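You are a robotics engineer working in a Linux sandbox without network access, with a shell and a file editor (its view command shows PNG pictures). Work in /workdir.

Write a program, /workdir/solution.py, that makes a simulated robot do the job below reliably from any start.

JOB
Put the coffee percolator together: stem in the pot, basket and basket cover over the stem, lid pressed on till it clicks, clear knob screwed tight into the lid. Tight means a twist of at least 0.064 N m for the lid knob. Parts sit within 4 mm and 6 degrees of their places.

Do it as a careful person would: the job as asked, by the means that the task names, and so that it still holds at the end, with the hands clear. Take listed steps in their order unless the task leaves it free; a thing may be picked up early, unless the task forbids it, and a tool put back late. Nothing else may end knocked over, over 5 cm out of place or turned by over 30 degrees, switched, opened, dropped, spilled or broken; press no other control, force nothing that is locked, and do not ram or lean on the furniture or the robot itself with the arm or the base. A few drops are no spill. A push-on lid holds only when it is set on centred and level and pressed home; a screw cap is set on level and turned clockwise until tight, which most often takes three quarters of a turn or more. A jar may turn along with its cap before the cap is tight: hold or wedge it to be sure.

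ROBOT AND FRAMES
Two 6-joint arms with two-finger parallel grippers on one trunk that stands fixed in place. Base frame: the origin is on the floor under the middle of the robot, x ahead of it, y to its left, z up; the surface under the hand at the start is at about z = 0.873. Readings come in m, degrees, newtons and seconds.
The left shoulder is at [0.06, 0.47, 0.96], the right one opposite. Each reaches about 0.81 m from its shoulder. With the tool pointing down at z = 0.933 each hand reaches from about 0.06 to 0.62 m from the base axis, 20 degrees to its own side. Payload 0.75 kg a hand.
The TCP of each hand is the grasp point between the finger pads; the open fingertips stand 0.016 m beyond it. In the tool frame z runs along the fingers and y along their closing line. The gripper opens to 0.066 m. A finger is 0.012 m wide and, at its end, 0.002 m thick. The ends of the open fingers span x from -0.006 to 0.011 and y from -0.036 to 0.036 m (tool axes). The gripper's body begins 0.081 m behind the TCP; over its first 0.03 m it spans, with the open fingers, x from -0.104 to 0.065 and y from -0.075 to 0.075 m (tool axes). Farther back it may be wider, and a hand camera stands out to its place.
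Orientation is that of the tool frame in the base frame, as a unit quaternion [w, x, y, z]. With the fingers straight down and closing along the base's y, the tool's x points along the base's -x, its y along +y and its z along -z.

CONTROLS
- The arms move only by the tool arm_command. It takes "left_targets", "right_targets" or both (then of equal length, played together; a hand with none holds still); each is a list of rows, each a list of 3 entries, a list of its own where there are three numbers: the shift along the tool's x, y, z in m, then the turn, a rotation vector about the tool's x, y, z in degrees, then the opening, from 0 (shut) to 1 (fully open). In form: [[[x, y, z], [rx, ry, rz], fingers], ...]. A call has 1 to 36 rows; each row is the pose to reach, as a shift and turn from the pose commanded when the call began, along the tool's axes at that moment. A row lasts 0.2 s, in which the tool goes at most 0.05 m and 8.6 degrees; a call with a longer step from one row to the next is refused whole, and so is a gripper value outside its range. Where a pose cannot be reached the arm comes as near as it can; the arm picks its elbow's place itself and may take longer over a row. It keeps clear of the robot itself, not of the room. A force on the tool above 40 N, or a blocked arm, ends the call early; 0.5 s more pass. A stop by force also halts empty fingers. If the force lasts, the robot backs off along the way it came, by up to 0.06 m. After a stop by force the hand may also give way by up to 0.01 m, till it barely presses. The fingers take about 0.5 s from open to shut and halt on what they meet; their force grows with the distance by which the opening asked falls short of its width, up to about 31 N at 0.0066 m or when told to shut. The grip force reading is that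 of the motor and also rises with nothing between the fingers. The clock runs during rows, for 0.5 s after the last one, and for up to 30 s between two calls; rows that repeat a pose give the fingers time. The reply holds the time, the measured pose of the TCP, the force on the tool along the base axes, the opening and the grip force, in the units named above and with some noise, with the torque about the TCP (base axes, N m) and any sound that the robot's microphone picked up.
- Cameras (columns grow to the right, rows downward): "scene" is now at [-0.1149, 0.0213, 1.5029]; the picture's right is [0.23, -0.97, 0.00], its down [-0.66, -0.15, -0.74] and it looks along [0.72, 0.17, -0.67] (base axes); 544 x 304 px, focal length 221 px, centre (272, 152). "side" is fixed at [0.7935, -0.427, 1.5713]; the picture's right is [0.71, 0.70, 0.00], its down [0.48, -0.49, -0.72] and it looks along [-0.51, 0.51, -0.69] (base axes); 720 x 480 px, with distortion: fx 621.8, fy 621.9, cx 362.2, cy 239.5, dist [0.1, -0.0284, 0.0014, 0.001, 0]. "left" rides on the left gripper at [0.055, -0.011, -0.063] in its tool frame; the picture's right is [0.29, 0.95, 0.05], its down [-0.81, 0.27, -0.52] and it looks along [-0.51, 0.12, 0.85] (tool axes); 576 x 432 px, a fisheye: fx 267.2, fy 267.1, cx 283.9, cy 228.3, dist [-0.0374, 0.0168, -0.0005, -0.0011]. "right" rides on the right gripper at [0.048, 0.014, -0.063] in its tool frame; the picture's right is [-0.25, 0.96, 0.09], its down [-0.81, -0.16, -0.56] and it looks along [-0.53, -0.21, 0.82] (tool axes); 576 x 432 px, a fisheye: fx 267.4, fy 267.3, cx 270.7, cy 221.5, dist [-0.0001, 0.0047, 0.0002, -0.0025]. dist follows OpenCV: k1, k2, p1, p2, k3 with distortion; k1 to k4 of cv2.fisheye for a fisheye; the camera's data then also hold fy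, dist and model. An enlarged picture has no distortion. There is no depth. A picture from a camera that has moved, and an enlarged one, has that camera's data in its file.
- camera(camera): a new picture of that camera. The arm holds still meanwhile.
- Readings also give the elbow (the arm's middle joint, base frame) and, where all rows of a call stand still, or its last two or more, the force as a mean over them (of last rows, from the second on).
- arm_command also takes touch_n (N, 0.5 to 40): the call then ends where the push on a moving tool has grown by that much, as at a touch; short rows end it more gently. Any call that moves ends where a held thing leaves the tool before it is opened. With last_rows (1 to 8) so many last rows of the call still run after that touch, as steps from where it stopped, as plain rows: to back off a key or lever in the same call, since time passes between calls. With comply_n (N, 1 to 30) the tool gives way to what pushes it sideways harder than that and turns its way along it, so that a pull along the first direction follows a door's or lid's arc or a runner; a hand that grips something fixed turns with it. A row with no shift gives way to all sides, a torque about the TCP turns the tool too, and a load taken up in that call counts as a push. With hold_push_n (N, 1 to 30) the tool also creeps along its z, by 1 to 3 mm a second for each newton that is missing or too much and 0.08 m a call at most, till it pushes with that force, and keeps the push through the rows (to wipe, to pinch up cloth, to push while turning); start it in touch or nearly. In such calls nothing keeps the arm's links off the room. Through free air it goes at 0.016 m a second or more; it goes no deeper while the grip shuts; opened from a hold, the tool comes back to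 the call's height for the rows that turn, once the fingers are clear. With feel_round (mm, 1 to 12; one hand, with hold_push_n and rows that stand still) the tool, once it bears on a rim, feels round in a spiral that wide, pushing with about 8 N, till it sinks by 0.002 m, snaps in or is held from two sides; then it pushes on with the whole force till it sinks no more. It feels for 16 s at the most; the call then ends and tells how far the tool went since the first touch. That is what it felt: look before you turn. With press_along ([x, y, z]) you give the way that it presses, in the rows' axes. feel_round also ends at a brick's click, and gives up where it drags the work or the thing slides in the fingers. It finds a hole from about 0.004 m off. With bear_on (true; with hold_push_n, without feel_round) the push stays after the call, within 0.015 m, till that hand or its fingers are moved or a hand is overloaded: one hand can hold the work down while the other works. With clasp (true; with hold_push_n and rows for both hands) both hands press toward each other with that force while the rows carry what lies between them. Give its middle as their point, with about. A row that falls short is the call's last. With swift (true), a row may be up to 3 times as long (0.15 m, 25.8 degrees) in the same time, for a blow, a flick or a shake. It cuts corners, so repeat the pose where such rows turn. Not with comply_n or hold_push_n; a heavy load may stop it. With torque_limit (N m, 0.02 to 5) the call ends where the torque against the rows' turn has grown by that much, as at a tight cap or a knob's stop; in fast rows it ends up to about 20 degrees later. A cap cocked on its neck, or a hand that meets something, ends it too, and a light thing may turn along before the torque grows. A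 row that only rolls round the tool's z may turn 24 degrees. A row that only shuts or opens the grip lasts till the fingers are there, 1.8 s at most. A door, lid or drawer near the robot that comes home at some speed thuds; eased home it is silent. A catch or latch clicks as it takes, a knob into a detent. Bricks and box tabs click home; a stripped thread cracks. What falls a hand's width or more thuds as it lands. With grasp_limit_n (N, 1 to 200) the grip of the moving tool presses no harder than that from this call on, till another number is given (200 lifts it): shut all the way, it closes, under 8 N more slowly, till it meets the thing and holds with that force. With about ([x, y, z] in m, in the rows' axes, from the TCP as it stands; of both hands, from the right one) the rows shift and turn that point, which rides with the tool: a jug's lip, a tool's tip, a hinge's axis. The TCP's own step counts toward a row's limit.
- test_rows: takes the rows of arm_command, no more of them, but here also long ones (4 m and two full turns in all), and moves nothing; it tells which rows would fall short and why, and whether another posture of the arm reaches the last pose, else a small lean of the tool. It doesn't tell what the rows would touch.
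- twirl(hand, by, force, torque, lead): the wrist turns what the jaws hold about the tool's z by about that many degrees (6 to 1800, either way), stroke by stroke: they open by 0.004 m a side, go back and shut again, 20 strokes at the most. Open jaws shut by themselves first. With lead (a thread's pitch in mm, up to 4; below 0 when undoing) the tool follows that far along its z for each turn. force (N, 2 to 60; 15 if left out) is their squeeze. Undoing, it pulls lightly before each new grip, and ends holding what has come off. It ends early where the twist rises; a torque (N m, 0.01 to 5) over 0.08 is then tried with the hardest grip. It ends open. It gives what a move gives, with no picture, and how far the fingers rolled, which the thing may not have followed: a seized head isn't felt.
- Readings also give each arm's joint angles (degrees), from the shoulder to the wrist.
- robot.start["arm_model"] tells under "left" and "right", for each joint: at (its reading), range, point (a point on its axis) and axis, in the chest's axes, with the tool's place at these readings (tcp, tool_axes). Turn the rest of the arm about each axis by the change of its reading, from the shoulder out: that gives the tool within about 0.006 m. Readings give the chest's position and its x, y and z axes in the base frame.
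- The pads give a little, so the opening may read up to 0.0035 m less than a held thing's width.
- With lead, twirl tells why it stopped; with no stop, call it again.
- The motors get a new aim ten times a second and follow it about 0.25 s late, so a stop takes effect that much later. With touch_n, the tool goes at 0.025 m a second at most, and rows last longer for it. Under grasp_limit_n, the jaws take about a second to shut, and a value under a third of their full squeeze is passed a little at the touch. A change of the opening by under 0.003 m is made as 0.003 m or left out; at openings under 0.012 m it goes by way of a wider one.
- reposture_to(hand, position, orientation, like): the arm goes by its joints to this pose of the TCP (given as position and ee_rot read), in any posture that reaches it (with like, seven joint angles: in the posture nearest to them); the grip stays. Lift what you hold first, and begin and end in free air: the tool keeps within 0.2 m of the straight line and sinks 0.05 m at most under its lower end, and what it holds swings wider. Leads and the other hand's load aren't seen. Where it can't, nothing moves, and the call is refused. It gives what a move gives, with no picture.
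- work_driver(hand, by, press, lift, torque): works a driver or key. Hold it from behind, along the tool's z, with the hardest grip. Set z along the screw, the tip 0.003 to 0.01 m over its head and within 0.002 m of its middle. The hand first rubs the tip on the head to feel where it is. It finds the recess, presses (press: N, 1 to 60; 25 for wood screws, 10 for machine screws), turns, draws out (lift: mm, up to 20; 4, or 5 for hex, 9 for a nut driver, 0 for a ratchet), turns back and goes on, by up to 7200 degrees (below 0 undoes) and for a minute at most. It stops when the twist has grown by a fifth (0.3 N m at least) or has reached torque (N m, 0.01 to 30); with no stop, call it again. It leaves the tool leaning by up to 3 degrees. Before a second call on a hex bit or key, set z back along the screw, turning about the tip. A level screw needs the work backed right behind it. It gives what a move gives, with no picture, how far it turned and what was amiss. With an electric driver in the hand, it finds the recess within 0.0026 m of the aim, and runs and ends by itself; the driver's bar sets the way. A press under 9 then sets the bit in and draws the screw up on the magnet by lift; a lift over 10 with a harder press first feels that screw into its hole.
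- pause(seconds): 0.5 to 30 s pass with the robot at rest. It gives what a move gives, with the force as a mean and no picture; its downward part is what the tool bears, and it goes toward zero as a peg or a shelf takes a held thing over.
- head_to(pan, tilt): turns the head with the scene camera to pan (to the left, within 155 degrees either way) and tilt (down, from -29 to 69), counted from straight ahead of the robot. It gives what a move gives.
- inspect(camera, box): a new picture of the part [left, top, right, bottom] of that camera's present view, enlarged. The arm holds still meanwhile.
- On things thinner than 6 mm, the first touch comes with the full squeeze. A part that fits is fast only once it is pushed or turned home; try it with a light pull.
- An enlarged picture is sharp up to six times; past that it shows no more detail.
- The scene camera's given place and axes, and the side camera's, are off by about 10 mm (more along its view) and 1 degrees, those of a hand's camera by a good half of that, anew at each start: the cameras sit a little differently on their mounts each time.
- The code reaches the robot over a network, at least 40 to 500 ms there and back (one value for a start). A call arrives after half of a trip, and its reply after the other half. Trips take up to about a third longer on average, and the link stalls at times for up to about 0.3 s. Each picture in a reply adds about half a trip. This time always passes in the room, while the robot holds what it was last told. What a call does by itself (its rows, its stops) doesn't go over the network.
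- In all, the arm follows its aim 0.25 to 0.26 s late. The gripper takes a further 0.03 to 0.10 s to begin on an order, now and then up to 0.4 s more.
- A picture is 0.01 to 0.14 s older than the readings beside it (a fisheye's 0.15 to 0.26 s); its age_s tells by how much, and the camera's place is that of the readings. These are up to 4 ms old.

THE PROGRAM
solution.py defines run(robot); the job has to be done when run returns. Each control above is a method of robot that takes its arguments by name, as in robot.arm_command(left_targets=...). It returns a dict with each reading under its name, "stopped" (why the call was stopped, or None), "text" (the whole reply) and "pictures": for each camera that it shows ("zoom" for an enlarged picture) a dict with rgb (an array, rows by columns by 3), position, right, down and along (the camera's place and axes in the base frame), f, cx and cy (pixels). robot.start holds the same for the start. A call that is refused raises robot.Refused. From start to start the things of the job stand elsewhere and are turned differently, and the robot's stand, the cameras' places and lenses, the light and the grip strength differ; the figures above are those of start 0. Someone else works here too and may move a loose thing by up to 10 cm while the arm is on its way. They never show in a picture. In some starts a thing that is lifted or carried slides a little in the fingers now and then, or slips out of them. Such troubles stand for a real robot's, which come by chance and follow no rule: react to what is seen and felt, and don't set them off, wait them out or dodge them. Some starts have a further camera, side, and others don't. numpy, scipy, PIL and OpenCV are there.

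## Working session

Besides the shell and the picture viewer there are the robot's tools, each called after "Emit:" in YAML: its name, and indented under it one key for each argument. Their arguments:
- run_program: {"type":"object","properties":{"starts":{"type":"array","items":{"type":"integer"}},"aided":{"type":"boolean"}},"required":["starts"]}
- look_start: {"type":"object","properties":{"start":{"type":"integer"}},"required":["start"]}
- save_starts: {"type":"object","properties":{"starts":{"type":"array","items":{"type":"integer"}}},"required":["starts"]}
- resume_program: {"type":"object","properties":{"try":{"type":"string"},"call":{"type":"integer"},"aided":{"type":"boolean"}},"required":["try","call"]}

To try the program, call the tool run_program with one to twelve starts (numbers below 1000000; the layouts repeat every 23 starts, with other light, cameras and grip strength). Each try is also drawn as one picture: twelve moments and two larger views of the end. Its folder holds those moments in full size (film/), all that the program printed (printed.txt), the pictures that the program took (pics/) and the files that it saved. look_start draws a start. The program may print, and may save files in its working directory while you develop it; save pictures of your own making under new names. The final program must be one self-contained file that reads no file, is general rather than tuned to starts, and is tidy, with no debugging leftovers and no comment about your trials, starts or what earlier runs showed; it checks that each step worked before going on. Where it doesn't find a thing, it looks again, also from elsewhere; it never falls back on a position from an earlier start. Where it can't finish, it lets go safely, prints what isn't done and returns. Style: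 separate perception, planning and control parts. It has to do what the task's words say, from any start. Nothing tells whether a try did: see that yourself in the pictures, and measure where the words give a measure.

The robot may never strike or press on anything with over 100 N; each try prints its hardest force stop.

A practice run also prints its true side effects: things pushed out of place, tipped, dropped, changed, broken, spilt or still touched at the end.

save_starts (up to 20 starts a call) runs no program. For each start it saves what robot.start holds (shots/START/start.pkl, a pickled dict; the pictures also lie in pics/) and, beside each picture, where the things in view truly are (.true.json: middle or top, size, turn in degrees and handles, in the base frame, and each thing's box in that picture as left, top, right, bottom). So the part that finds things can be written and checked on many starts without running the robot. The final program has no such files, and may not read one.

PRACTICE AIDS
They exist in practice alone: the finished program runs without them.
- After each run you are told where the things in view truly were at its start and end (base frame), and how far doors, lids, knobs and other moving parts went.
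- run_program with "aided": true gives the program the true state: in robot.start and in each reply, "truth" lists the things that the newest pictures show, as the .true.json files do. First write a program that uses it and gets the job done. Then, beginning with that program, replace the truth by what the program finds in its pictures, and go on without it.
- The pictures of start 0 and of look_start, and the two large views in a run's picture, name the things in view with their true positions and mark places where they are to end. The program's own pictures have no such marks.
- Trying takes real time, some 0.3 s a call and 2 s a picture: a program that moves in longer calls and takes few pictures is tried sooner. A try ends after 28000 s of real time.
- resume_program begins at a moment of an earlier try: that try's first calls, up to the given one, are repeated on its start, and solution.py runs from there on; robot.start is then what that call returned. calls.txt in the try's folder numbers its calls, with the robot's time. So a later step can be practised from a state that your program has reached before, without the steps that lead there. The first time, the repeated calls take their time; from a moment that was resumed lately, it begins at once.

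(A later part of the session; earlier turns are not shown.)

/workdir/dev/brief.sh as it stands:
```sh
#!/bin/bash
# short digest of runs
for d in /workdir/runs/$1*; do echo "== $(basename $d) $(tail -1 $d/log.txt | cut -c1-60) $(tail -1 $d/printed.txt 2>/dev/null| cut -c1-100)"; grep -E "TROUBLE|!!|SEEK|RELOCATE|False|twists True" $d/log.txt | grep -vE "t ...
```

```bash
cd /workdir && cat src/j_arm.py src/h_paths.py src/g_kinematics.py
```

```text
# ---------------------------------------------------------------------------
# Control: one arm
# ---------------------------------------------------------------------------

FULL_GAP = 0.066
SAG = np.array([0, 0.165, 0.147, 1.05, 1.0, 0]) * DEG
FRICTION = np.array([0.27, 0.22, 0.35, 0.17, 0.13, 0.3]) * DEG
FRICTION_PER_LOAD = np.array([0, 0.07, 0, 0, 0, 0]) * DEG
COMPLIANCE = np.array([0.29, 0.29, 0.29, 1.15, 1.15, 1.15]) * DEG
SCATTER_ONWARD = np.array([0.08, 0.10, 0.13, 0.15, 0.15, 0.15]) * DEG
SCATTER_BACK = np.array([0.12, 0.22, 0.33, 0.17, 0.17, 0.17]) * DEG


class Trouble(Exception):
    """A step did not go as it should."""


class Missing(Trouble):
    """A part is not where it was believed to be."""

    def __init__(self, name):
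        super().__init__(f"the {name} is not where it was expected")
        self.name = name


class Arm:
    """Moves one arm in the calibrated frame, allowing for the sag and friction of its joints."""

    def __init__(self, robot, side, calibration):
        self.robot, self.side, self.calibration = robot, side, calibration
        self.chain = calibration.chains[side]
        self.sounds = []
        self.read(robot.start)
        self.opening = self.gap
        self.sense, self.friction = np.zeros(6), FRICTION.copy()
        self.resync()

    def read(self, reply):
        self.reply = reply
        q = np.array(reply[self.side + "_joint angles"])[JOINTS] * DEG
        place = self.chain.forward(q).p
        J = self.chain.jacobian(q, place)[:3]
        miss = reply[self.side + "_position"] - place
        self.q = q + J.T @ np.linalg.solve(J @ J.T + 0.04 * np.eye(3), miss)
        self.gap = reply[self.side + "_finger_gap"]
        self.sounds += re.findall(r"[a-z]+", str(reply.get("heard") or ""))

    def resync(self):
        """Guesses the motors' aim afresh, after the robot has changed it by itself."""
        self.aim, self.unsure = self.q + self.lag(self.q, 0), np.ones(6, bool)

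    def lag(self, q, sense):
        load = self.chain.gravity(q)
        return sense * (self.friction + FRICTION_PER_LOAD * abs(load)) - SAG * load

    @property
    def tool(self):
        return self.calibration.tool(self.side, self.q)

    def joints_for(self, tool):
        q = self.chain.inverse(tool)
        if q is None:
            raise Trouble(f"the {self.side} arm cannot reach {np.round(tool.p, 3)}")
        return q - self.calibration.offsets(self.side)

    def send(self, aims):
        """Plays rows through these aims of the motors."""
        base = self.chain.forward(self.aim).inverse()
        poses = [base @ self.chain.forward(aim) for aim in aims]
        fingers = float(np.clip(self.opening / FULL_GAP, 0, 1))
        rows = [[pose.p.tolist(), (turn_vector(pose.R) / DEG).tolist(), fingers] for pose in poses]
        self.read(self.robot.arm_command(**{self.side + "_targets": rows}))
        self.aim = aims[-1]
        if self.reply["stopped"]:
            self.resync()
            raise Trouble(f"the {self.side} arm was stopped: {self.reply['stopped']}")

    def rows_between(self, a, b, pace):
        step = self.chain.forward(a).step_to(self.chain.forward(b))
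        share = max(norm(step[:3]) / pace, norm(step[3:]) / (7 * DEG), abs(b - a).max() / (8 * DEG))
        if share <= 1:
            return [b]
        marks = np.linspace(a, b, int(np.ceil(1.1 * share)) + 1)
        return [row for p, q in zip(marks, marks[1:]) for row in self.rows_between(p, q, 1.2 * pace)]

    def follow(self, path, pace=0.025, free=True):
        """Goes through a path of joint angles, by at most pace a row."""
        start, last, aims = self.q, self.q, [self.aim]
        for q in path:
            moving = abs(q - last) > 0.04 * DEG
            self.sense = np.where(moving, np.sign(q - last), self.sense)
            last = np.where(moving, q, last)
            aim = np.where(moving, q + self.lag(q, self.sense), aims[-1])
            aims += self.rows_between(aims[-1], aim, pace)
        aims = aims[1:] + aims[-1:]
        for first in range(0, len(aims), 36):
            self.send(aims[first:first + 36])
        if free:
            self.learn_lag(last != start, abs(self.q - start) > 0.3 * DEG)

    def learn_lag(self, driven, moved):
        """Takes in how far the driven joints came to rest behind their aim."""
        surplus = driven * (self.aim - self.q - self.lag(self.q, self.sense))
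        lesson = 0.25 * surplus * ~self.unsure
        self.aim = self.aim - np.where(self.unsure, surplus, lesson)
        self.friction = np.clip(self.friction + self.sense * lesson, FRICTION - 0.25 * DEG,
                                FRICTION + 0.25 * DEG)
        self.unsure &= ~moved

    def line(self, goal, pace=0.02, free=True):
        """Takes the tool straight to a pose."""
        self.follow([self.joints_for(pose) for pose in poses_between(self.tool, goal)], pace, free)

    def miss(self, goal, point):
        """Shift of a point of the tool, and turn, that are left to the goal."""
        return np.r_[goal.to_world(point) - self.tool.to_world(point), self.tool.step_to(goal)[3:]]

    def nudge(self, goal, point, across, height, free=True):
        """One small move toward the goal, by those joints that promise the least error."""
        weights = 1 / np.r_[across, across, height, [1.2 * DEG] * 3]
        miss = self.miss(goal, point) * weights
        J = self.chain.jacobian(self.q + self.calibration.offsets(self.side), self.tool.to_world(point))
        J *= weights[:, None]
        options = []
        for used in lattice(*[[0, 1]] * 6)[1:]:
            A = J * used
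            step = np.linalg.solve(A.T @ A + np.eye(6) / (3 * DEG) ** 2, A.T @ miss)
            scatter = np.where(step * self.sense > 0, SCATTER_ONWARD, SCATTER_BACK)
            left = norm(miss - A @ step)
            options.append((left > 0.75 * norm(miss), left ** 2 + ((A * scatter) ** 2).sum(), step))
        self.follow([self.q + min(options, key=lambda option: option[:2])[2]], 3 * MM, free)

    def settle(self, goal, point, across, height, tries=8):
        """Corrects till a point of the tool is where the goal has it; returns what is left."""
        for _ in range(tries):
            miss = self.miss(goal, point)
            if norm(miss[:2]) < across and abs(miss[2]) < height and norm(miss[3:]) < 2 * DEG:
                break
            self.nudge(goal, point, across, height)
        return self.miss(goal, point)[:3]

    def grip(self, opening):
        self.opening = opening
        self.send([self.aim] * 3)

    def shut(self):
        for _ in range(2):
            self.grip(0)

    def pushing(self, q, point, force):
        """The aim at which the arm, held up at q, pushes straight down on a point with that force."""
        lever = self.chain.jacobian(q + self.calibration.offsets(self.side), point)[2]
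        return q + self.lag(q, 0) - COMPLIANCE * lever * force

    def twist(self):
        """The torque about the vertical that the tool feels."""
        return self.reply[self.side + "_wrist_torque"][2]
# ---------------------------------------------------------------------------
# Planning: clearance and paths
# ---------------------------------------------------------------------------

PAD_MIDDLE, FINGERTIP = 2.4 * MM, 17.5 * MM
DOWNWARD = np.diag([-1.0, 1.0, -1.0])


def attitude(yaw, pitch):
    """Tool axes with level jaws; the fingers lean toward yaw by pitch, the camera behind them."""
    return leaning(yaw, -pitch) @ DOWNWARD


def yaw_of(tool):
    return bearing(tool.R[:, 1]) - np.pi / 2


def hand_balls(gap):
    """Balls (x, y, z, radius) that stand for the gripper, in the tool frame."""
    outline = np.array([(-70, -28, 22, 36), (-53, -28, 20, 30), (-36, -22, 18, 25), (17.5, -3, 7.5, 2)])
    levels = [[np.interp(z, outline[:, 0], column) for column in outline.T]
              for z in np.r_[np.arange(17.5, -43, -5), -52, -61, -70]]
    fingers = [(x, side * (y + gap / 2 / MM), z, 1) for z, back, front, thick in levels
               for x in (back, front) for y in (0, thick) for side in (-1, 1)]
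    rail = [(x, y, -100, 22) for x in (-15, 15) for y in (-57, -30, 0, 30, 57)]
    housing = [(x, 0, z, 31) for x in (-50, -80) for z in (-108, -130)]
    camera = [(55, y, -76, 20) for y in (-15, 15)]
    wrist = [(0, 0, z, 45) for z in (-135, -170, -200)]
    return np.array(fingers + rail + housing + camera + wrist) * MM


def body_balls(body):
    return np.c_[body.extent(), np.full(len(body.extent()), 1 * MM)]


# Each part as upright tubes (inner radius, outer radius, top), in mm.
TUBES = {"pot": [(47, 51, 135)], "stem": [(0, 39.5, 12), (0, 8.7, 64), (0, 3.9, 143)],
         "basket": [(37, 38.6, 44.4), (0, 6.8, 44.4)], "cover": [(0, 41.7, 7), (0, 7.8, 19.5)],
         "lid": [(0, 50, 13), (0, 38, 19), (0, 18.2, 33)], "knob": [(0, 15, 28.4)]}


def tubes_of(world, name):
    """Tubes (x, y, inner radius, outer radius, top) that hold a part where it is."""
    body = world.body(name)
    foot = body.pose.p
    if world.lies(name):
        points = np.vstack([body.extent(), np.linspace(foot, body.at(body.shape.height), 9)])
        return [(x, y, 0, 8 * MM, z) for x, y, z in points]
    tubes = [(*foot[:2], inner, outer, foot[2] + top) for inner, outer, top in world.length(np.array(TUBES[name]))]
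    if name == "pot":
        for out, radius, top in world.length(np.array([(-58, 12, 134), (62, 10, 128), (74, 11, 128), (86, 12, 126)])):
            tubes.append((*(foot + heading(world.handle) * out)[:2], 0, radius, foot[2] + top))
    return tubes


class Room:
    """What a hand must keep off: the counter, upright tubes, and balls."""

    def __init__(self, counter, tubes, balls=()):
        self.counter = counter
        self.tubes = np.reshape(tubes, (-1, 5))
        self.balls = np.reshape(balls, (-1, 4))

    def clearance(self, balls):
        """The least gap to any of these balls; gaps over 0.05 m are not told apart."""
        points, radii = balls[:, None, :3], balls[:, 3:]
        low, high = (balls[:, :3] - radii).min(axis=0) - 0.05, (balls[:, :3] + radii).max(axis=0) + 0.05
        places, outer = self.tubes[:, :2], self.tubes[:, 3:4]
        tubes = self.tubes[(self.tubes[:, 4] > low[2])
                           & np.all((places + outer > low[:2]) & (places - outer < high[:2]), axis=1)]
        out = np.hypot(points[..., 0] - tubes[:, 0], points[..., 1] - tubes[:, 1])
        beside = np.maximum(out - tubes[:, 3], np.where(tubes[:, 2] > 0, tubes[:, 2] - out, -1))
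        above = points[..., 2] - tubes[:, 4]
        to_tubes = np.hypot(beside.clip(0), above.clip(0)) + np.maximum(beside, above).clip(None, 0)
        to_balls = norm(points - self.balls[:, :3]) - self.balls[:, 3]
        to_counter = np.where(radii > 5 * MM, points[..., 2] - self.counter, 1.0)
        return min((np.hstack([to_tubes, to_balls, to_counter]) - radii).min(), 0.05)


def arm_balls(chain, q, hand):
    """Balls of a whole arm in the base frame, given those of its hand."""
    elbow, wrist, tool = chain.skeleton(q)
    forearm = np.c_[np.linspace(wrist, elbow, 6)[1:], np.full(5, 0.04)]
    return np.vstack([np.c_[tool.to_world(hand[:, :3]), hand[:, 3]], forearm])


def sweep(start, goal, long_way):
    """Poses from start to goal that turn about the vertical, so that a held part stays upright."""
    swivel = wrap(yaw_of(goal) - yaw_of(start))
    swivel -= long_way * 2 * np.pi * (1 if swivel > 0 else -1)
    lean = turn_vector(turn(-UP * swivel) @ goal.R @ start.R.T)
    shift = goal.p - start.p
    count = int(max(norm(shift) / 0.018, np.hypot(swivel, norm(lean)) / (6 * DEG))) + 1
    return [Pose(start.p + shift * f, turn(UP * swivel * f) @ turn(lean * f) @ start.R)
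            for f in np.arange(1, count + 1) / count]


class Pilot:
    """Finds clear ways for one arm with a given hand and load."""

    def __init__(self, chain, room, gap, load=None):
        self.chain, self.room, self.load = chain, room, load
        self.hand = np.vstack([hand_balls(gap)] + ([body_balls(load)] if load else []))

    def clearance(self, tool):
        q = self.chain.inverse(tool)
        return -1.0 if q is None else self.room.clearance(arm_balls(self.chain, q, self.hand))

    def passable(self, start, poses, margin):
        last = self.chain.inverse(start)
        for tool in poses:
            q = self.chain.inverse(tool)
            if q is None or (last is not None and abs(q - last).max() > 35 * DEG):
                return False
            if self.room.clearance(arm_balls(self.chain, q, self.hand)) < margin(tool):
                return False
            last = q
        return True

    def drawn_in(self, tool, height):
        """The pose at that height, nearer to the shoulder by as much as lets the hand turn there."""
        out = (tool.p - self.chain.shoulder) * [1, 1, 0]
        rise = height - self.chain.hand * tool.axis[2] - self.chain.shoulder[2]
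        stretch = np.sqrt(max((self.chain.upper + self.chain.fore - 0.03) ** 2 - rise ** 2, 0))
        reach = max(stretch - self.chain.hand * norm(tool.axis[:2]), 0.3)
        return Pose(np.r_[(self.chain.shoulder + unit(out) * min(norm(out), reach))[:2], height], tool.R)

    def legs(self, start, goal, upright):
        yield sweep(start, goal, long_way=False)
        a, b = self.chain.inverse(start), self.chain.inverse(goal)
        if a is None or b is None:
            return
        if abs(b - a)[5] > 120 * DEG:
            yield sweep(start, goal, long_way=True)
        if not upright:
            count = int((abs(b - a) * [3, 3, 2, 1, 1, 1]).max() / (6 * DEG)) + 2
            yield [self.chain.forward(q) for q in np.linspace(a, b, count)[1:]]

    def detours(self, start, goal):
        """Stops for ways up, over and down, ever higher, and last for the straight way."""
        level = max(start.p[2], goal.p[2])
        for height in level + np.array([0, 0.03, 0.06, 0.1, 0.14, 0.18, 0.22]):
            ends = self.chain.raised(start, height), self.chain.raised(goal, height)
            near = [self.drawn_in(end, height) for end in ends]
            for middle in ([], near[:1], near[1:], near):
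                yield [ends[0], *middle, ends[1]]
        yield []

    def route(self, start, goal):
        """Tool poses from start to goal, or None. Only near its ends may the way be narrow."""
        ends = [(end, self.clearance(end) - 2 * MM) for end in (start, goal)]
        for upright, wanted in itertools.product((True, False) if self.load else (False,), (0.025, 0.012)):
            def margin(tool):
                return min([wanted] + [max(room, -0.02) + 0.3 * norm((tool.p - end.p)[:2])
                                       for end, room in ends])

            for stops in self.detours(start, goal):
                poses = []
                for a, b in zip([start] + stops, stops + [goal]):
                    leg = next((way for way in self.legs(a, b, upright) if self.passable(a, way, margin)), None)
                    if leg is None:
                        break
                    poses += leg
                else:
                    return poses
        return None
# ---------------------------------------------------------------------------
# Planning: the arm's kinematics
# ---------------------------------------------------------------------------

JOINTS = [0, 1, 3, 4, 5, 6]
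# The upper arm leans back no farther, so that the elbow stays out of the unseen room beside the robot.
BACKWARD_LEAN = 33 * DEG


class Chain:
    """Waist, shoulder, elbow and a spherical wrist, sized from the arm model."""

    def __init__(self, start, side):
        model = start["arm_model"][side]
        points = np.array(model["point"]) + start["chest position"]
        upper = points[3] - points[1]
        self.shoulder = points[1]
        self.mirror = np.sign(model["axis"][0][2])
        self.upper = norm(upper)
        self.fore = norm(points[5] - points[3])
        self.hand = norm(np.array(model["tcp"]) - model["point"][5])
        self.crank = angle_between(upper, UP) * np.sign(upper[0]) - model["at"][1] * DEG
        self.limits = np.array(model["range"])[JOINTS].T * DEG
        self.limits[0, 1] = -BACKWARD_LEAN - self.crank

    def skeleton(self, q):
        """Elbow, wrist and tool pose at the joint angles q."""
        out = heading(self.mirror * q[0])
        lean, slope = q[1] + self.crank, q[1] + q[2]
        elbow = self.shoulder + self.upper * (out * np.sin(lean) + UP * np.cos(lean))
        wrist = elbow + self.fore * (out * np.sin(slope) + UP * np.cos(slope))
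        waist, swivel, roll = self.mirror * np.take(q, [0, 3, 5])
        R = leaning(waist, slope) @ leaning(swivel, q[4]) @ turn(UP * roll)
        return elbow, wrist, Pose(wrist + self.hand * R[:, 2], R)

    def forward(self, q):
        return self.skeleton(q)[2]

    def slack(self, tool):
        """How much farther the arm could stretch at this tool pose."""
        return self.upper + self.fore - norm(tool.p - self.hand * tool.axis - self.shoulder)

    def inverse(self, tool):
        """Joint angles for a tool pose, elbow up; None where it is out of reach."""
        span = tool.p - self.hand * tool.axis - self.shoulder
        cosine = (span @ span - self.upper ** 2 - self.fore ** 2) / (2 * self.upper * self.fore)
        if abs(cosine) > 0.99:
            return None
        bend = np.arccos(cosine)
        lean = (np.arctan2(norm(span[:2]), span[2])
                - np.arctan2(self.fore * np.sin(bend), self.upper + self.fore * cosine))
        W = leaning(bearing(span), lean + bend).T @ tool.R
        q = np.array([self.mirror * bearing(span), lean - self.crank, bend + self.crank,
                      self.mirror * np.arctan2(W[1, 2], W[0, 2]), np.arccos(min(W[2, 2], 1.0)),
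                      self.mirror * np.arctan2(W[2, 1], -W[2, 0])])
        within = np.all(q > self.limits[0] + 2 * DEG) and np.all(q < self.limits[1] - 2 * DEG)
        return q if within else None

    def raised(self, tool, height):
        """The pose lifted toward that height, as far as the arm reaches."""
        while tool.p[2] < height - 0.005 and self.inverse(tool.shifted(UP * 0.015)) is not None:
            tool = tool.shifted(UP * 0.01)
        return tool

    def hinges(self, q):
        """A point on each joint's axis, and that axis."""
        elbow, wrist, tool = self.skeleton(q)
        across, fore = heading(self.mirror * q[0] + np.pi / 2), unit(wrist - elbow)
        axes = [self.mirror * UP, across, across, self.mirror * fore,
                turn(self.mirror * q[3] * fore) @ across, self.mirror * tool.axis]
        return np.array([self.shoulder] * 2 + [elbow] + [wrist] * 3), np.array(axes)

    def jacobian(self, q, point):
        """Shift of a point that rides on the tool, and the tool's turn, for each joint's turn."""
        origins, axes = self.hinges(q)
        return np.c_[np.cross(axes, point - origins), axes].T

    def gravity(self, q):
        """Rough torque of the arm's own weight on each joint."""
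        origins, axes = self.hinges(q)
        links = [(2, 7.8, origins[1:3].mean(0)), (3, 7.4, origins[2:4].mean(0)),
                 (6, 7.4, self.forward(q).to_world([-0.01, 0, -0.12]))]
        return sum((np.arange(6) < borne_by) * (np.cross(middle - origins, -weight * UP) * axes).sum(1)
                   for borne_by, weight, middle in links)
```

Emit:
run_program:
  starts: [115,116,117,118,119,120,121,122,123,124,125,126]

```text
start 115: the program ran to its end; ended at 712 s after 329 calls; force stops 0; side effects: none; picture: runs/032_start115/film.png
truly, at the start (base frame, m): percolator pot middle [0.541, 0.065, 0.941], turned -45.0 degrees; percolator stem middle [0.358, 0.275, 0.945], turned -163.0 degrees; percolator basket middle [0.449, -0.141, 0.896], turned 26.0 degrees; basket cover middle [0.395, 0.148, 0.883], turned -98.0 degrees; percolator lid middle [0.489, 0.288, 0.89], turned -48.0 degrees; lid knob middle [0.339, 0.007, 0.888], turned 55.0 degrees; enamel mug middle [0.551, -0.372, 0.912], turned 152.0 degrees; enamel mug middle [0.599, -0.527, 0.912], turned -112.0 degrees; wooden spoon middle [0.343, 0.15, 0.72], turned -94.0 degrees; dial middle [0.667, 0.213, 0.921], turned to 0.0 degrees (shut 0.0, open 355.0); kitchen timer middle [0.667, 0.213, 0.891], turned -82.0 degrees; utensil drawer middle [0.419, 0.024, 0.744], slid to 0.0425 (shut 0.0, open 0.36)
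truly, at the end (base frame, m): percolator pot middle [0.395, 0.164, 0.941], turned -75.0 degrees; percolator stem middle [0.391, 0.175, 0.949], turned 164.0 degrees; percolator basket middle [0.391, 0.175, 0.963], turned 17.0 degrees; basket cover middle [0.391, 0.175, 0.991], turned -128.0 degrees; percolator lid middle [0.392, 0.176, 1.017], turned -119.0 degrees; lid knob middle [0.392, 0.176, 1.041], turned -83.0 degrees; enamel mug middle [0.551, -0.372, 0.912], turned 152.0 degrees; enamel mug middle [0.599, -0.527, 0.912], turned -112.0 degrees; tea bag middle [0.572, -0.231, 0.877]
truly, parts that move: dial turns from 0 (shut) to 355 (open) degrees: 0 at the start, 0 to 0 on the way, 0 at the end; utensil drawer slides from 0 (shut) to 360 (open) mm: 42.5 at the start, 42.5 to 42.5 on the way, 42.5 at the end

start 116: the program ran to its end; ended at 615 s after 291 calls; force stops 0; side effects: none; picture: runs/032_start116/film.png
truly, at the start (base frame, m): percolator pot middle [0.497, 0.04, 0.939], turned -78.0 degrees; percolator stem middle [0.367, 0.245, 0.943], turned 49.0 degrees; percolator basket middle [0.499, 0.213, 0.892], turned -107.0 degrees; basket cover middle [0.381, 0.106, 0.879], turned -98.0 degrees; percolator lid middle [0.474, -0.181, 0.886], turned 72.0 degrees; lid knob middle [0.341, -0.021, 0.884], turned 35.0 degrees; dial middle [0.644, 0.18, 0.917], turned to 0.0 degrees (shut 0.0, open 355.0); kitchen timer middle [0.644, 0.18, 0.886], turned -112.0 degrees; tea bag middle [0.596, -0.203, 0.872]; utensil drawer middle [0.472, -0.019, 0.739], slid to 0.0 (shut 0.0, open 0.36); tea bag middle [0.587, -0.268, 0.872]
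truly, at the end (base frame, m): percolator pot middle [0.379, 0.143, 0.939], turned -95.0 degrees; percolator stem middle [0.381, 0.155, 0.947], turned 7.0 degrees; percolator basket middle [0.381, 0.156, 0.962], turned -42.0 degrees; basket cover middle [0.381, 0.156, 0.99], turned 174.0 degrees; percolator lid middle [0.38, 0.156, 1.017], turned 80.0 degrees; lid knob middle [0.38, 0.156, 1.042], turned -143.0 degrees; tea bag middle [0.587, -0.268, 0.872]; enamel mug middle [0.61, -0.515, 0.906], turned -135.0 degrees; enamel mug middle [0.645, -0.355, 0.906], turned 107.0 degrees
truly, parts that move: dial turns from 0 (shut) to 355 (open) degrees: 0 at the start, 0 to 0 on the way, 0 at the end; utensil drawer slides from 0 (shut) to 360 (open) mm: 0 at the start, 0 to 0 on the way, 0 at the end

start 117: the program ran to its end; ended at 648 s after 302 calls; force stops 0; side effects: none; picture: runs/032_start117/film.png
truly, at the start (base frame, m): percolator pot middle [0.553, 0.04, 0.932], turned -3.0 degrees; percolator stem middle [0.405, -0.035, 0.936], turned 153.0 degrees; percolator basket middle [0.446, -0.172, 0.885], turned -169.0 degrees; basket cover middle [0.54, 0.166, 0.872], turned 134.0 degrees; percolator lid middle [0.389, 0.167, 0.879], turned -94.0 degrees; lid knob middle [0.435, 0.05, 0.876], turned 48.0 degrees; tea bag middle [0.579, -0.207, 0.865]; dial middle [0.667, 0.175, 0.909], turned to 0.0 degrees (shut 0.0, open 355.0); tea bag middle [0.567, -0.271, 0.865]; wooden spoon middle [0.366, 0.115, 0.709], turned -96.0 degrees; kitchen timer middle [0.667, 0.175, 0.879], turned -99.0 degrees; utensil drawer middle [0.437, -0.013, 0.732], slid to 0.0278 (shut 0.0, open 0.36)
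truly, at the end (base frame, m): percolator pot middle [0.446, 0.224, 0.932], turned -29.0 degrees; percolator stem middle [0.435, 0.23, 0.94], turned 167.0 degrees; percolator basket middle [0.435, 0.23, 0.955], turned -132.0 degrees; basket cover middle [0.435, 0.23, 0.983], turned 153.0 degrees; percolator lid middle [0.435, 0.231, 1.01], turned -89.0 degrees; lid knob middle [0.435, 0.231, 1.035], turned -89.0 degrees; enamel mug middle [0.563, -0.356, 0.899], turned 128.0 degrees; tea bag middle [0.567, -0.271, 0.865]; enamel mug middle [0.598, -0.53, 0.899], turned -155.0 degrees
truly, parts that move: dial turns from 0 (shut) to 355 (open) degrees: 0 at the start, 0 to 0 on the way, 0 at the end; utensil drawer slides from 0 (shut) to 360 (open) mm: 27.8 at the start, 27.8 to 27.8 on the way, 27.8 at the end

start 118: the program ran to its end; ended at 265 s after 128 calls; force stops 0; side effects: none; picture: runs/032_start118/film.png
truly, at the start (base frame, m): percolator pot middle [0.577, -0.025, 0.932], turned -55.0 degrees; percolator stem middle [0.398, 0.201, 0.936], turned -91.0 degrees; percolator basket middle [0.434, -0.217, 0.886], turned 180.0 degrees; basket cover middle [0.416, 0.069, 0.873], turned 126.0 degrees; percolator lid middle [0.52, 0.132, 0.88], turned -54.0 degrees; lid knob middle [0.408, -0.025, 0.878], turned 103.0 degrees; wooden spoon middle [0.353, 0.057, 0.71], turned -94.0 degrees; utensil drawer middle [0.429, -0.069, 0.734], slid to 0.0525 (shut 0.0, open 0.36)
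truly, at the end (base frame, m): percolator pot middle [0.577, -0.025, 0.932], turned -55.0 degrees; percolator stem middle [0.407, 0.181, 0.936], turned -92.0 degrees; percolator basket middle [0.434, -0.217, 0.886], turned 180.0 degrees; basket cover middle [0.416, 0.069, 0.873], turned 126.0 degrees; percolator lid middle [0.52, 0.132, 0.88], turned -54.0 degrees; lid knob middle [0.408, -0.025, 0.878], turned 103.0 degrees; enamel mug middle [0.576, -0.415, 0.903], turned 127.0 degrees; tea bag middle [0.593, -0.325, 0.866]
truly, parts that move: utensil drawer slides from 0 (shut) to 360 (open) mm: 52.5 at the start, 52.5 to 52.5 on the way, 52.5 at the end; dial turns from 0 (shut) to 355 (open) degrees: 0 at the start, 0 to 0 on the way, 0 at the end
Not done: the stem is not fitted; the basket is not fitted; the cover is not fitted; the lid is not fitted; the knob is not fitted; the knob is not screwed tight; there is no way to take the stem

start 119: the program ran to its end; ended at 518 s after 103 calls; force stops 0; side effects: perc stem on the floor; picture: runs/032_start119/film.png
truly, at the start (base frame, m): percolator pot middle [0.513, 0.063, 0.941], turned -94.0 degrees; percolator stem middle [0.324, 0.269, 0.945], turned 164.0 degrees; percolator basket middle [0.456, 0.29, 0.896], turned -93.0 degrees; basket cover middle [0.37, 0.173, 0.884], turned -68.0 degrees; percolator lid middle [0.382, -0.037, 0.89], turned 97.0 degrees; lid knob middle [0.307, 0.115, 0.888], turned -174.0 degrees; dial middle [0.609, 0.268, 0.922], turned to 0.0 degrees (shut 0.0, open 355.0); tea bag middle [0.582, -0.113, 0.877]; kitchen timer middle [0.609, 0.268, 0.891], turned -82.0 degrees; tea bag middle [0.582, -0.178, 0.877]; enamel mug middle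 [0.571, -0.268, 0.912], turned 158.0 degrees; utensil drawer middle [0.434, 0.053, 0.744], slid to 0.0 (shut 0.0, open 0.36)
truly, at the end (base frame, m): percolator pot middle [0.49, 0.161, 0.941], turned -87.0 degrees; percolator stem middle [0.276, 0.003, 0.075], turned 81.0 degrees; percolator basket middle [0.456, 0.29, 0.896], turned -93.0 degrees; basket cover middle [0.37, 0.173, 0.884], turned -68.0 degrees; percolator lid middle [0.382, -0.037, 0.89], turned 97.0 degrees; lid knob middle [0.307, 0.115, 0.888], turned -174.0 degrees; enamel mug middle [0.571, -0.268, 0.912], turned 158.0 degrees; dial middle [0.609, 0.268, 0.922], turned to 0.0 degrees (shut 0.0, open 355.0); kitchen timer middle [0.609, 0.268, 0.891], turned -82.0 degrees; enamel mug middle [0.638, -0.42, 0.912], turned -127.0 degrees
truly, parts that move: dial turns from 0 (shut) to 355 (open) degrees: 0 at the start, 0 to 0 on the way, 0 at the end; utensil drawer slides from 0 (shut) to 360 (open) mm: 0 at the start, 0 to 0 on the way, -0 at the end; spray bottle trigger turns from 0 (shut) to 20 (open) degrees: -0 at the start, -0 to -0 on the way, -0 at the end
Not done: the stem is not fitted; the basket is not fitted; the cover is not fitted; the lid is not fitted; the knob is not fitted; the knob is not screwed tight; there is no way to take the stem

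start 120: the program ran to its end; ended at 658 s after 305 calls; force stops 0; side effects: none; picture: runs/032_start120/film.png
truly, at the start (base frame, m): percolator pot middle [0.528, 0.037, 0.933], turned -106.0 degrees; percolator stem middle [0.436, 0.288, 0.937], turned -75.0 degrees; percolator basket middle [0.52, 0.21, 0.889], turned -7.0 degrees; basket cover middle [0.413, 0.187, 0.877], turned -100.0 degrees; percolator lid middle [0.46, -0.127, 0.883], turned -49.0 degrees; lid knob middle [0.69, 0.124, 0.881], turned 13.0 degrees; tea strainer middle [0.364, -0.144, 0.731], turned -87.0 degrees; wooden spoon middle [0.369, 0.157, 0.714], turned -95.0 degrees; tea bag middle [0.616, -0.164, 0.871]; utensil drawer middle [0.444, 0.03, 0.738], slid to 0.0545 (shut 0.0, open 0.36); tea bag middle [0.606, -0.228, 0.871]
truly, at the end (base frame, m): percolator pot middle [0.44, 0.263, 0.933], turned -126.0 degrees; percolator stem middle [0.449, 0.272, 0.94], turned 145.0 degrees; percolator basket middle [0.449, 0.272, 0.954], turned -35.0 degrees; basket cover middle [0.449, 0.272, 0.981], turned -122.0 degrees; percolator lid middle [0.448, 0.273, 1.007], turned 34.0 degrees; lid knob middle [0.448, 0.274, 1.03], turned -151.0 degrees; enamel mug middle [0.573, -0.333, 0.905], turned 177.0 degrees; enamel mug middle [0.605, -0.518, 0.905], turned -95.0 degrees
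truly, parts that move: utensil drawer slides from 0 (shut) to 360 (open) mm: 54.5 at the start, 54.5 to 54.5 on the way, 54.5 at the end; dial turns from 0 (shut) to 355 (open) degrees: 0 at the start, 0 to 0 on the way, 0 at the end

start 121: the program ran to its end; ended at 409 s after 226 calls; force stops 0; side effects: none; picture: runs/032_start121/film.png
truly, at the start (base frame, m): percolator pot middle [0.498, 0.128, 0.941], turned -147.0 degrees; percolator stem middle [0.336, 0.286, 0.945], turned 45.0 degrees; percolator basket middle [0.38, -0.108, 0.895], turned -155.0 degrees; basket cover middle [0.343, 0.113, 0.882], turned -111.0 degrees; percolator lid middle [0.454, 0.288, 0.889], turned 155.0 degrees; lid knob middle [0.416, 0.018, 0.887], turned 58.0 degrees; dial middle [0.562, 0.286, 0.92], turned to 0.0 degrees (shut 0.0, open 355.0); kitchen timer middle [0.562, 0.286, 0.89], turned -48.0 degrees; tea bag middle [0.58, -0.092, 0.876]; tea bag middle [0.583, -0.157, 0.876]; utensil drawer middle [0.423, 0.065, 0.743], slid to 0.0 (shut 0.0, open 0.36); enamel mug middle [0.605, -0.253, 0.91], turned 151.0 degrees
truly, at the end (base frame, m): percolator pot middle [0.355, 0.165, 0.941], turned -170.0 degrees; percolator stem middle [0.368, 0.165, 0.949], turned 117.0 degrees; percolator basket middle [0.368, 0.165, 0.964], turned -157.0 degrees; basket cover middle [0.368, 0.165, 0.992], turned -89.0 degrees; percolator lid middle [0.368, 0.167, 1.018], turned 104.0 degrees; lid knob middle [0.368, 0.167, 1.043], turned -61.0 degrees; dial middle [0.562, 0.286, 0.92], turned to 0.0 degrees (shut 0.0, open 355.0); kitchen timer middle [0.562, 0.286, 0.89], turned -48.0 degrees; enamel mug middle [0.605, -0.253, 0.91], turned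 151.0 degrees; dish brush middle [0.61, 0.396, 0.891], turned 6.0 degrees
truly, parts that move: dial turns from 0 (shut) to 355 (open) degrees: 0 at the start, 0 to 0 on the way, 0 at the end; utensil drawer slides from 0 (shut) to 360 (open) mm: 0 at the start, 0 to 0 on the way, 0 at the end

start 122: the program ran to its end; ended at 705 s after 337 calls; force stops 0; side effects: none; picture: runs/032_start122/film.png
truly, at the start (base frame, m): percolator pot middle [0.594, 0.05, 0.936], turned 95.0 degrees; percolator stem middle [0.38, 0.285, 0.94], turned 175.0 degrees; percolator basket middle [0.515, 0.287, 0.89], turned 92.0 degrees; basket cover middle [0.412, 0.024, 0.877], turned -62.0 degrees; percolator lid middle [0.433, -0.188, 0.884], turned -14.0 degrees; lid knob middle [0.464, 0.205, 0.881], turned 10.0 degrees; tea strainer middle [0.343, -0.152, 0.73], turned -84.0 degrees; tea bag middle [0.594, -0.16, 0.87]; wooden spoon middle [0.335, 0.15, 0.714], turned -92.0 degrees; tea bag middle [0.586, -0.225, 0.87]; utensil drawer middle [0.415, 0.026, 0.737], slid to 0.0528 (shut 0.0, open 0.36)
truly, at the end (base frame, m): percolator pot middle [0.408, 0.19, 0.936], turned 75.0 degrees; percolator stem middle [0.404, 0.176, 0.944], turned 51.0 degrees; percolator basket middle [0.404, 0.176, 0.959], turned 163.0 degrees; basket cover middle [0.404, 0.176, 0.987], turned 143.0 degrees; percolator lid middle [0.404, 0.177, 1.014], turned -18.0 degrees; lid knob middle [0.404, 0.177, 1.038], turned 52.0 degrees; enamel mug middle [0.619, -0.517, 0.906], turned -133.0 degrees
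truly, parts that move: utensil drawer slides from 0 (shut) to 360 (open) mm: 52.8 at the start, 52.8 to 52.8 on the way, 52.8 at the end; dial turns from 0 (shut) to 355 (open) degrees: 0 at the start, 0 to 0 on the way, 0 at the end

start 123: the program ran to its end; ended at 520 s after 283 calls; force stops 0; side effects: none; picture: runs/032_start123/film.png
truly, at the start (base frame, m): percolator pot middle [0.508, 0.014, 0.931], turned -56.0 degrees; percolator stem middle [0.353, 0.227, 0.935], turned 62.0 degrees; percolator basket middle [0.351, -0.061, 0.888], turned -163.0 degrees; basket cover middle [0.358, 0.095, 0.876], turned -69.0 degrees; percolator lid middle [0.449, 0.192, 0.882], turned 175.0 degrees; lid knob middle [0.38, -0.173, 0.88], turned -49.0 degrees; dial middle [0.604, 0.182, 0.914], turned to 0.0 degrees (shut 0.0, open 355.0); kitchen timer middle [0.604, 0.182, 0.884], turned -79.0 degrees; utensil drawer middle [0.467, -0.046, 0.737], slid to 0.0 (shut 0.0, open 0.36); tea bag middle [0.613, -0.214, 0.87]
truly, at the end (base frame, m): percolator pot middle [0.355, 0.088, 0.931], turned -67.0 degrees; percolator stem middle [0.349, 0.099, 0.939], turned 128.0 degrees; percolator basket middle [0.349, 0.099, 0.953], turned -135.0 degrees; basket cover middle [0.349, 0.099, 0.979], turned -118.0 degrees; percolator lid middle [0.35, 0.1, 1.005], turned 159.0 degrees; lid knob middle [0.35, 0.1, 1.028], turned 43.0 degrees; tea bag middle [0.612, -0.279, 0.87]
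truly, parts that move: dial turns from 0 (shut) to 355 (open) degrees: 0 at the start, 0 to 0 on the way, 0 at the end; utensil drawer slides from 0 (shut) to 360 (open) mm: 0 at the start, 0 to 0 on the way, 0 at the end; spray bottle trigger turns from 0 (shut) to 20 (open) degrees: -0 at the start, -0 to -0 on the way, -0 at the end

start 124: the program ran to its end; ended at 501 s after 274 calls; force stops 0; side effects: none; picture: runs/032_start124/film.png
truly, at the start (base frame, m): percolator pot middle [0.517, 0.013, 0.929], turned 13.0 degrees; percolator stem middle [0.408, 0.26, 0.932], turned -48.0 degrees; percolator basket middle [0.371, -0.096, 0.885], turned -57.0 degrees; basket cover middle [0.346, 0.087, 0.873], turned -112.0 degrees; percolator lid middle [0.479, 0.167, 0.88], turned 75.0 degrees; lid knob middle [0.369, -0.006, 0.878], turned -88.0 degrees; dial middle [0.61, 0.226, 0.912], turned to 0.0 degrees (shut 0.0, open 355.0); tea bag middle [0.607, -0.127, 0.867]; kitchen timer middle [0.61, 0.226, 0.881], turned -65.0 degrees; utensil drawer middle [0.452, 0.031, 0.734], slid to 0.0 (shut 0.0, open 0.36); tea bag middle [0.61, -0.192, 0.867]
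truly, at the end (base frame, m): percolator pot middle [0.392, 0.146, 0.929], turned -13.0 degrees; percolator stem middle [0.381, 0.15, 0.936], turned -160.0 degrees; percolator basket middle [0.381, 0.15, 0.95], turned -58.0 degrees; basket cover middle [0.381, 0.15, 0.976], turned -166.0 degrees; percolator lid middle [0.381, 0.149, 1.002], turned 74.0 degrees; lid knob middle [0.381, 0.149, 1.025], turned 120.0 degrees; dial middle [0.61, 0.226, 0.912], turned to 0.0 degrees (shut 0.0, open 355.0)
truly, parts that move: dial turns from 0 (shut) to 355 (open) degrees: 0 at the start, 0 to 0 on the way, 0 at the end; utensil drawer slides from 0 (shut) to 360 (open) mm: 0 at the start, 0 to 0 on the way, 0 at the end

start 125: the program ran to its end; ended at 553 s after 286 calls; force stops 0; side effects: none; picture: runs/032_start125/film.png
truly, at the start (base frame, m): percolator pot middle [0.52, 0.052, 0.931], turned -31.0 degrees; percolator stem middle [0.325, 0.275, 0.935], turned 1.0 degrees; percolator basket middle [0.44, 0.271, 0.884], turned -62.0 degrees; basket cover middle [0.374, 0.006, 0.871], turned -66.0 degrees; percolator lid middle [0.474, -0.186, 0.878], turned 52.0 degrees; lid knob middle [0.403, 0.348, 0.876], turned 129.0 degrees; dial middle [0.585, 0.278, 0.909], turned to 0.0 degrees (shut 0.0, open 355.0); tea bag middle [0.606, -0.093, 0.865]; tea bag middle [0.613, -0.158, 0.865]; kitchen timer middle [0.585, 0.278, 0.879], turned -78.0 degrees; utensil drawer middle [0.444, 0.058, 0.732], slid to 0.0 (shut 0.0, open 0.36)
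truly, at the end (base frame, m): percolator pot middle [0.414, 0.17, 0.931], turned -58.0 degrees; percolator stem middle [0.407, 0.18, 0.939], turned -49.0 degrees; percolator basket middle [0.408, 0.18, 0.954], turned -93.0 degrees; basket cover middle [0.408, 0.18, 0.983], turned -113.0 degrees; percolator lid middle [0.407, 0.181, 1.01], turned 62.0 degrees; lid knob middle [0.407, 0.181, 1.035], turned 169.0 degrees; dial middle [0.585, 0.278, 0.909], turned to 0.0 degrees (shut 0.0, open 355.0); kitchen timer middle [0.585, 0.278, 0.879], turned -78.0 degrees
truly, parts that move: dial turns from 0 (shut) to 355 (open) degrees: 0 at the start, 0 to 0 on the way, 0 at the end; utensil drawer slides from 0 (shut) to 360 (open) mm: 0 at the start, 0 to 0 on the way, 0 at the end; linen drawer slides from 0 (shut) to 360 (open) mm: 0 at the start, 0 to 0 on the way, 0 at the end

start 126: the program ran to its end; ended at 2211 s after 1063 calls; force stops 0; side effects: none; picture: runs/032_start126/film.png
truly, at the start (base frame, m): percolator pot middle [0.487, 0.106, 0.929], turned 25.0 degrees; percolator stem middle [0.344, 0.253, 0.932], turned 73.0 degrees; percolator basket middle [0.46, 0.27, 0.885], turned 105.0 degrees; basket cover middle [0.319, 0.072, 0.873], turned -177.0 degrees; percolator lid middle [0.409, -0.07, 0.879], turned -120.0 degrees; lid knob middle [0.401, 0.204, 0.877], turned -81.0 degrees; dial middle [0.571, 0.314, 0.911], turned to 0.0 degrees (shut 0.0, open 355.0); kitchen timer middle [0.571, 0.314, 0.881], turned -59.0 degrees; pepper shaker middle [0.647, 0.334, 0.907], turned -93.0 degrees; salt shaker middle [0.67, 0.269, 0.909], turned -70.0 degrees; dish brush middle [0.619, 0.409, 0.884], turned 7.0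 degrees; enamel mug middle [0.592, -0.288, 0.903], turned -146.0 degrees; utensil drawer middle [0.439, 0.074, 0.734], slid to 0.0 (shut 0.0, open 0.36)
truly, at the end (base frame, m): percolator pot middle [0.335, 0.089, 0.929], turned -35.0 degrees; percolator stem middle [0.325, 0.095, 0.936], turned -49.0 degrees; percolator basket middle [0.325, 0.094, 0.95], turned 21.0 degrees; basket cover middle [0.325, 0.095, 0.977], turned 123.0 degrees; percolator lid middle [0.325, 0.096, 1.002], turned 89.0 degrees; lid knob middle [0.324, 0.098, 1.029], turned 129.0 degrees; dial middle [0.571, 0.314, 0.911], turned to 0.0 degrees (shut 0.0, open 355.0); kitchen timer middle [0.571, 0.314, 0.881], turned -59.0 degrees; enamel mug middle [0.592, -0.288, 0.903], turned -146.0 degrees; pepper shaker middle [0.647, 0.334, 0.907], turned -93.0 degrees
truly, parts that move: dial turns from 0 (shut) to 355 (open) degrees: 0 at the start, 0 to 0 on the way, 0 at the end; utensil drawer slides from 0 (shut) to 360 (open) mm: 0 at the start, 0 to 0 on the way, 0 at the end
Not done: the knob is not fitted; the knob is not screwed tight; the knob is not where it was expected
```

```bash
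cd /workdir && dev/brief.sh 032 8; cut -c1-170 runs/032_start118/log.txt | sed -n 20,80p
```

```text
== 032_start115 [329 711s] END 
[326 703s]   twists True 26 [12, 7, 7, 9, 7, 11, 7, 9, 8, 12, 8, 11, 10, 16, 36, 31]
== 032_start116 [291 615s] END 
[39 105s] TROUBLE the pot is not where it was expected
[41 110s] SEEK  pot False
[41 110s] SEEK_IN_POT  pot
[288 605s]   twists True 28 [8, 6, 12, 8, 12, 10, 9, 8, 10, 10, 7, 7, 11, 17, 23, 37]
== 032_start117 [302 648s] END 
[299 639s]   twists True 26 [13, 10, 10, 10, 9, 12, 10, 15, 10, 15, 10, 10, 14, 16, 21, 30]
== 032_start118 [128 265s] END Not done: the stem is not fitted; the basket is not fitted; the cover is not fitted; the lid is not 
[115 223s] TROUBLE there is no way to take the stem
== 032_start119 [103 518s] END Not done: the stem is not fitted; the basket is not fitted; the cover is not fitted; the lid is not 
[50 130s] TROUBLE the pot is not where it was expected
[50 130s] SEEK  pot False
[50 130s] SEEK_IN_POT  pot
[50 130s]   face False
[51 130s] TROUBLE the stem cannot be brought to the pot as it is held
[52 138s] !! None stopped in row 16 (left hand): the held thing left the tool; the commanded pose is now the measured one
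[53 139s] !! thud, thud None
[54 142s] SEEK  stem True
== 032_start120 [305 657s] END 
[42 117s] TROUBLE the pot is not where it was expected
[44 121s] SEEK  pot False
[44 121s] SEEK_IN_POT  pot
[302 648s]   twists True 29 [11, 12, 11, 9, 10, 10, 12, 14, 10, 13, 9, 10, 11, 13, 20, 29]
== 032_start121 [226 409s] END 
[38 83s] TROUBLE the stem is not where it was expected
[40 87s] SEEK  stem False
[223 401s]   twists True 24 [8, 5, 5, 5, 9, 10, 10, 8, 8, 9, 7, 9, 9, 18, 23, 33]
== 032_start122 [337 705s] END 
[115 250s] !! thud stopped in row 36 (left hand): the held thing left the tool; the commanded pose is now the measured one
[117 253s] SEEK  cover True
[127 282s] TROUBLE the cover is not where it was expected
[129 287s] SEEK  cover True
[133 299s] TROUBLE the cover is not where it was expected
[135 303s] SEEK  cover True
[334 696s]   twists True 33 [10, 10, 5, 11, 10, 10, 5, 9, 10, 9, 7, 9, 12, 9, 20, 25]
== 032_start123 [283 520s] END 
[280 511s]   twists True 33 [8, 10, 8, 8, 8, 11, 11, 12, 10, 7, 8, 10, 11, 13, 20, 20]
== 032_start124 [274 501s] END 
[271 492s]   twists True 26 [4, 5, 10, 7, 6, 12, 9, 9, 12, 10, 12, 11, 6, 14, 22, 22]
== 032_start125 [286 553s] END 
[283 544s]   twists True 33 [8, 4, 7, 12, 7, 6, 5, 9, 5, 11, 9, 8, 10, 16, 25, 24]
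== 032_start126 [1063 2211s] END Not done: the knob is not fitted; the knob is not screwed tight; the knob is not where it was expect
[40 114s] TROUBLE the stem is not where it was expected
[42 119s] SEEK  stem False
[335 711s] TROUBLE the knob is not where it was expected
[337 716s] SEEK  knob False
[337 716s] SEEK_IN_POT  knob
[477 1006s] TROUBLE the knob is not where it was expected
[479 1010s] SEEK  knob False
[479 1010s] SEEK_IN_POT  knob
[22 38s] FACE left [570.5  -7.9 934.8] pot
[25 51s]   v8 pot sc 0.82 sh 0.87 lk 1.33 r23 d [-4.4 -1.3 -0.4] tilt [0.3 0.1]
[26 51s]   v9 cover sc 0.80 sh 1.00 lk 1.41 r17 d [-0.5 -0.3 -0. ] tilt [0.1 0.1]
[27 51s]   v10 lid sc 0.89 sh 0.94 lk 1.56 r18 d [-0.1 -0.1 -0.5] tilt [0.2 0.2]
[27 51s] FACE left [395.7 207.1 936.7] stem
[29 57s]   v11 stem sc 0.85 sh 1.00 lk 1.44 r15 d [-0.6  0.9 -0.9] tilt [ 0.1 -0.1]
[29 57s] FACE left [415.   75.5 872.7] cover
[32 67s]   v12 cover sc 0.75 sh 1.00 lk 1.33 r17 d [-1.2  0.5  0.5] tilt [ 0.3 -0.1]
[33 67s]   v13 basket sc 0.79 sh 1.00 lk 1.43 r25 d [0.9 1.7 1.4] tilt [0.2 0.1]
[38 75s]   v14 find knob scene rests 1 lk 1.48 [408.8 -18.9 859.9] 1.00
[38 75s] FACE left [408.8 -18.8 874.3] knob
[40 86s]   v15 examine knob sc 0.66 sh 1.00 [406.3 -19.6 877.5] tilt 0 way 96
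[40 86s] RELOCATE  stem [568.7  -6.8 862.2]
[40 86s] TAKE left stem -0.8726646259971648
[42 102s]   v16 stem sc 0.76 sh 1.00 lk 1.34 r15 d [-0.  -0.1 -0.1] tilt [0.2 0.1]
[43 104s]   settle [0.1 0.1 0.3]
[44 107s]   settle [ 0.6 -0.3  0.3]
[46 110s]   took gap 6.5 pitch 0 q [ 37.2  13.8  83.    4.3  81.6 -11.2]
[48 111s]   v17 stem sc 0.79 sh 0.84 lk 1.36 r8 d [-0.2 -0.9 -0. ] tilt [ 0.1 -0.1]
[48 111s] SET_DOWN left [404.  188.  862.2]
[50 114s]   v18 stem sc 0.79 sh 0.85 lk 1.35 r8 d [-0.   0.1  0.1] tilt [-0.1  0. ]
[51 116s] LET_GO left
[54 120s]   v19 stem sc 0.77 sh 1.00 lk 1.33 r15 d [-0.8 -0.2  1.1] tilt [0.1 0.2]
[54 120s] RELOCATE  stem [568.7  -6.8 862.2]
[54 120s] TAKE left stem -0.8726646259971648
[56 126s]   v20 stem sc 0.77 sh 1.00 lk 1.33 r15 d [-0.8 -0.2 -0.9] tilt [0.2 0.1]
[57 128s]   settle [-0.   0.2  1.6]
[58 131s]   settle [-0.  -0.2 -0.5]
[60 134s]   took gap 6.5 pitch 0 q [ 38.4  17.8  77.    4.2  83.6 -10. ]
[62 135s]   v21 stem sc 0.77 sh 0.85 lk 1.30 r8 d [-0.3 -0.5 -0. ] tilt [0.2 0.1]
[62 135s] SET_DOWN left [404.  188.  862.2]
[64 137s]   v22 stem sc 0.77 sh 0.85 lk 1.32 r8 d [ 0.3 -0.1  0.1] tilt [-0.4  0.1]
[65 140s] LET_GO left
[68 144s]   v23 stem sc 0.77 sh 1.00 lk 1.33 r15 d [-0.1 -0.4  0.3] tilt [0.2 0.1]
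[68 144s] RELOCATE  stem [568.7  -6.8 862.2]
[68 144s] TAKE left stem -0.8726646259971648
[70 151s]   v24 stem sc 0.77 sh 1.00 lk 1.35 r15 d [-0.1 -0.   0. ] tilt [0.2 0.1]
[71 153s]   settle [0.2 0.4 0.8]
[72 155s]   settle [0.5 0.1 0.5]
[74 158s]   took gap 6.5 pitch 0 q [ 38.3  17.8  77.1   4.3  83.6 -10.1]
[76 160s]   v25 stem sc 0.77 sh 0.85 lk 1.32 r8 d [-0.7 -0.4 -0.4] tilt [0.1 0.2]
[76 160s] SET_DOWN left [404.  188.  862.2]
[78 162s]   v26 stem sc 0.77 sh 0.85 lk 1.31 r8 d [ 0.1 -0.3  0.1] tilt [0.  0.2]
[79 165s] LET_GO left
[82 168s]   v27 stem sc 0.76 sh 1.00 lk 1.32 r15 d [-0.1 -0.2  0.2] tilt [0.2 0.1]
[82 168s] RELOCATE  stem [568.7  -6.8 862.2]
[82 168s] TAKE left stem -0.8726646259971648
[84 175s]   v28 stem sc 0.78 sh 1.00 lk 1.36 r15 d [-0.3 -0.  -0. ] tilt [0.2 0.1]
[85 177s]   settle [-0.6  0.4 -1. ]
[89 184s]   settle [ 0.1 -0.3 -0.8]
[91 186s]   took gap 6.5 pitch 0 q [38.5 17.2 77.7  4.2 83.1 -9.8]
[93 188s]   v29 stem sc 0.77 sh 0.85 lk 1.32 r8 d [-1.4  0.4 -0. ] tilt [0.3 0.1]
[93 188s] SET_DOWN left [404.  188.  862.2]
[95 190s]   v30 stem sc 0.78 sh 0.85 lk 1.35 r8 d [ 0.2  0.1 -0.1] tilt [-0.2 -0.1]
[96 193s] LET_GO left
[99 196s]   v31 stem sc 0.77 sh 1.00 lk 1.33 r15 d [-0.1  0.3  0.3] tilt [0.2 0.1]
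[99 196s] RELOCATE  stem [568.7  -6.8 862.2]
[99 196s] TAKE left stem -0.8726646259971648
[101 203s]   v32 stem sc 0.78 sh 1.00 lk 1.36 r15 d [-0.1 -0.3 -0.1] tilt [0.2 0.1]
[102 205s]   settle [-0.   0.2 -0.4]
[105 210s]   settle [ 0.1 -0.7  1.1]
```

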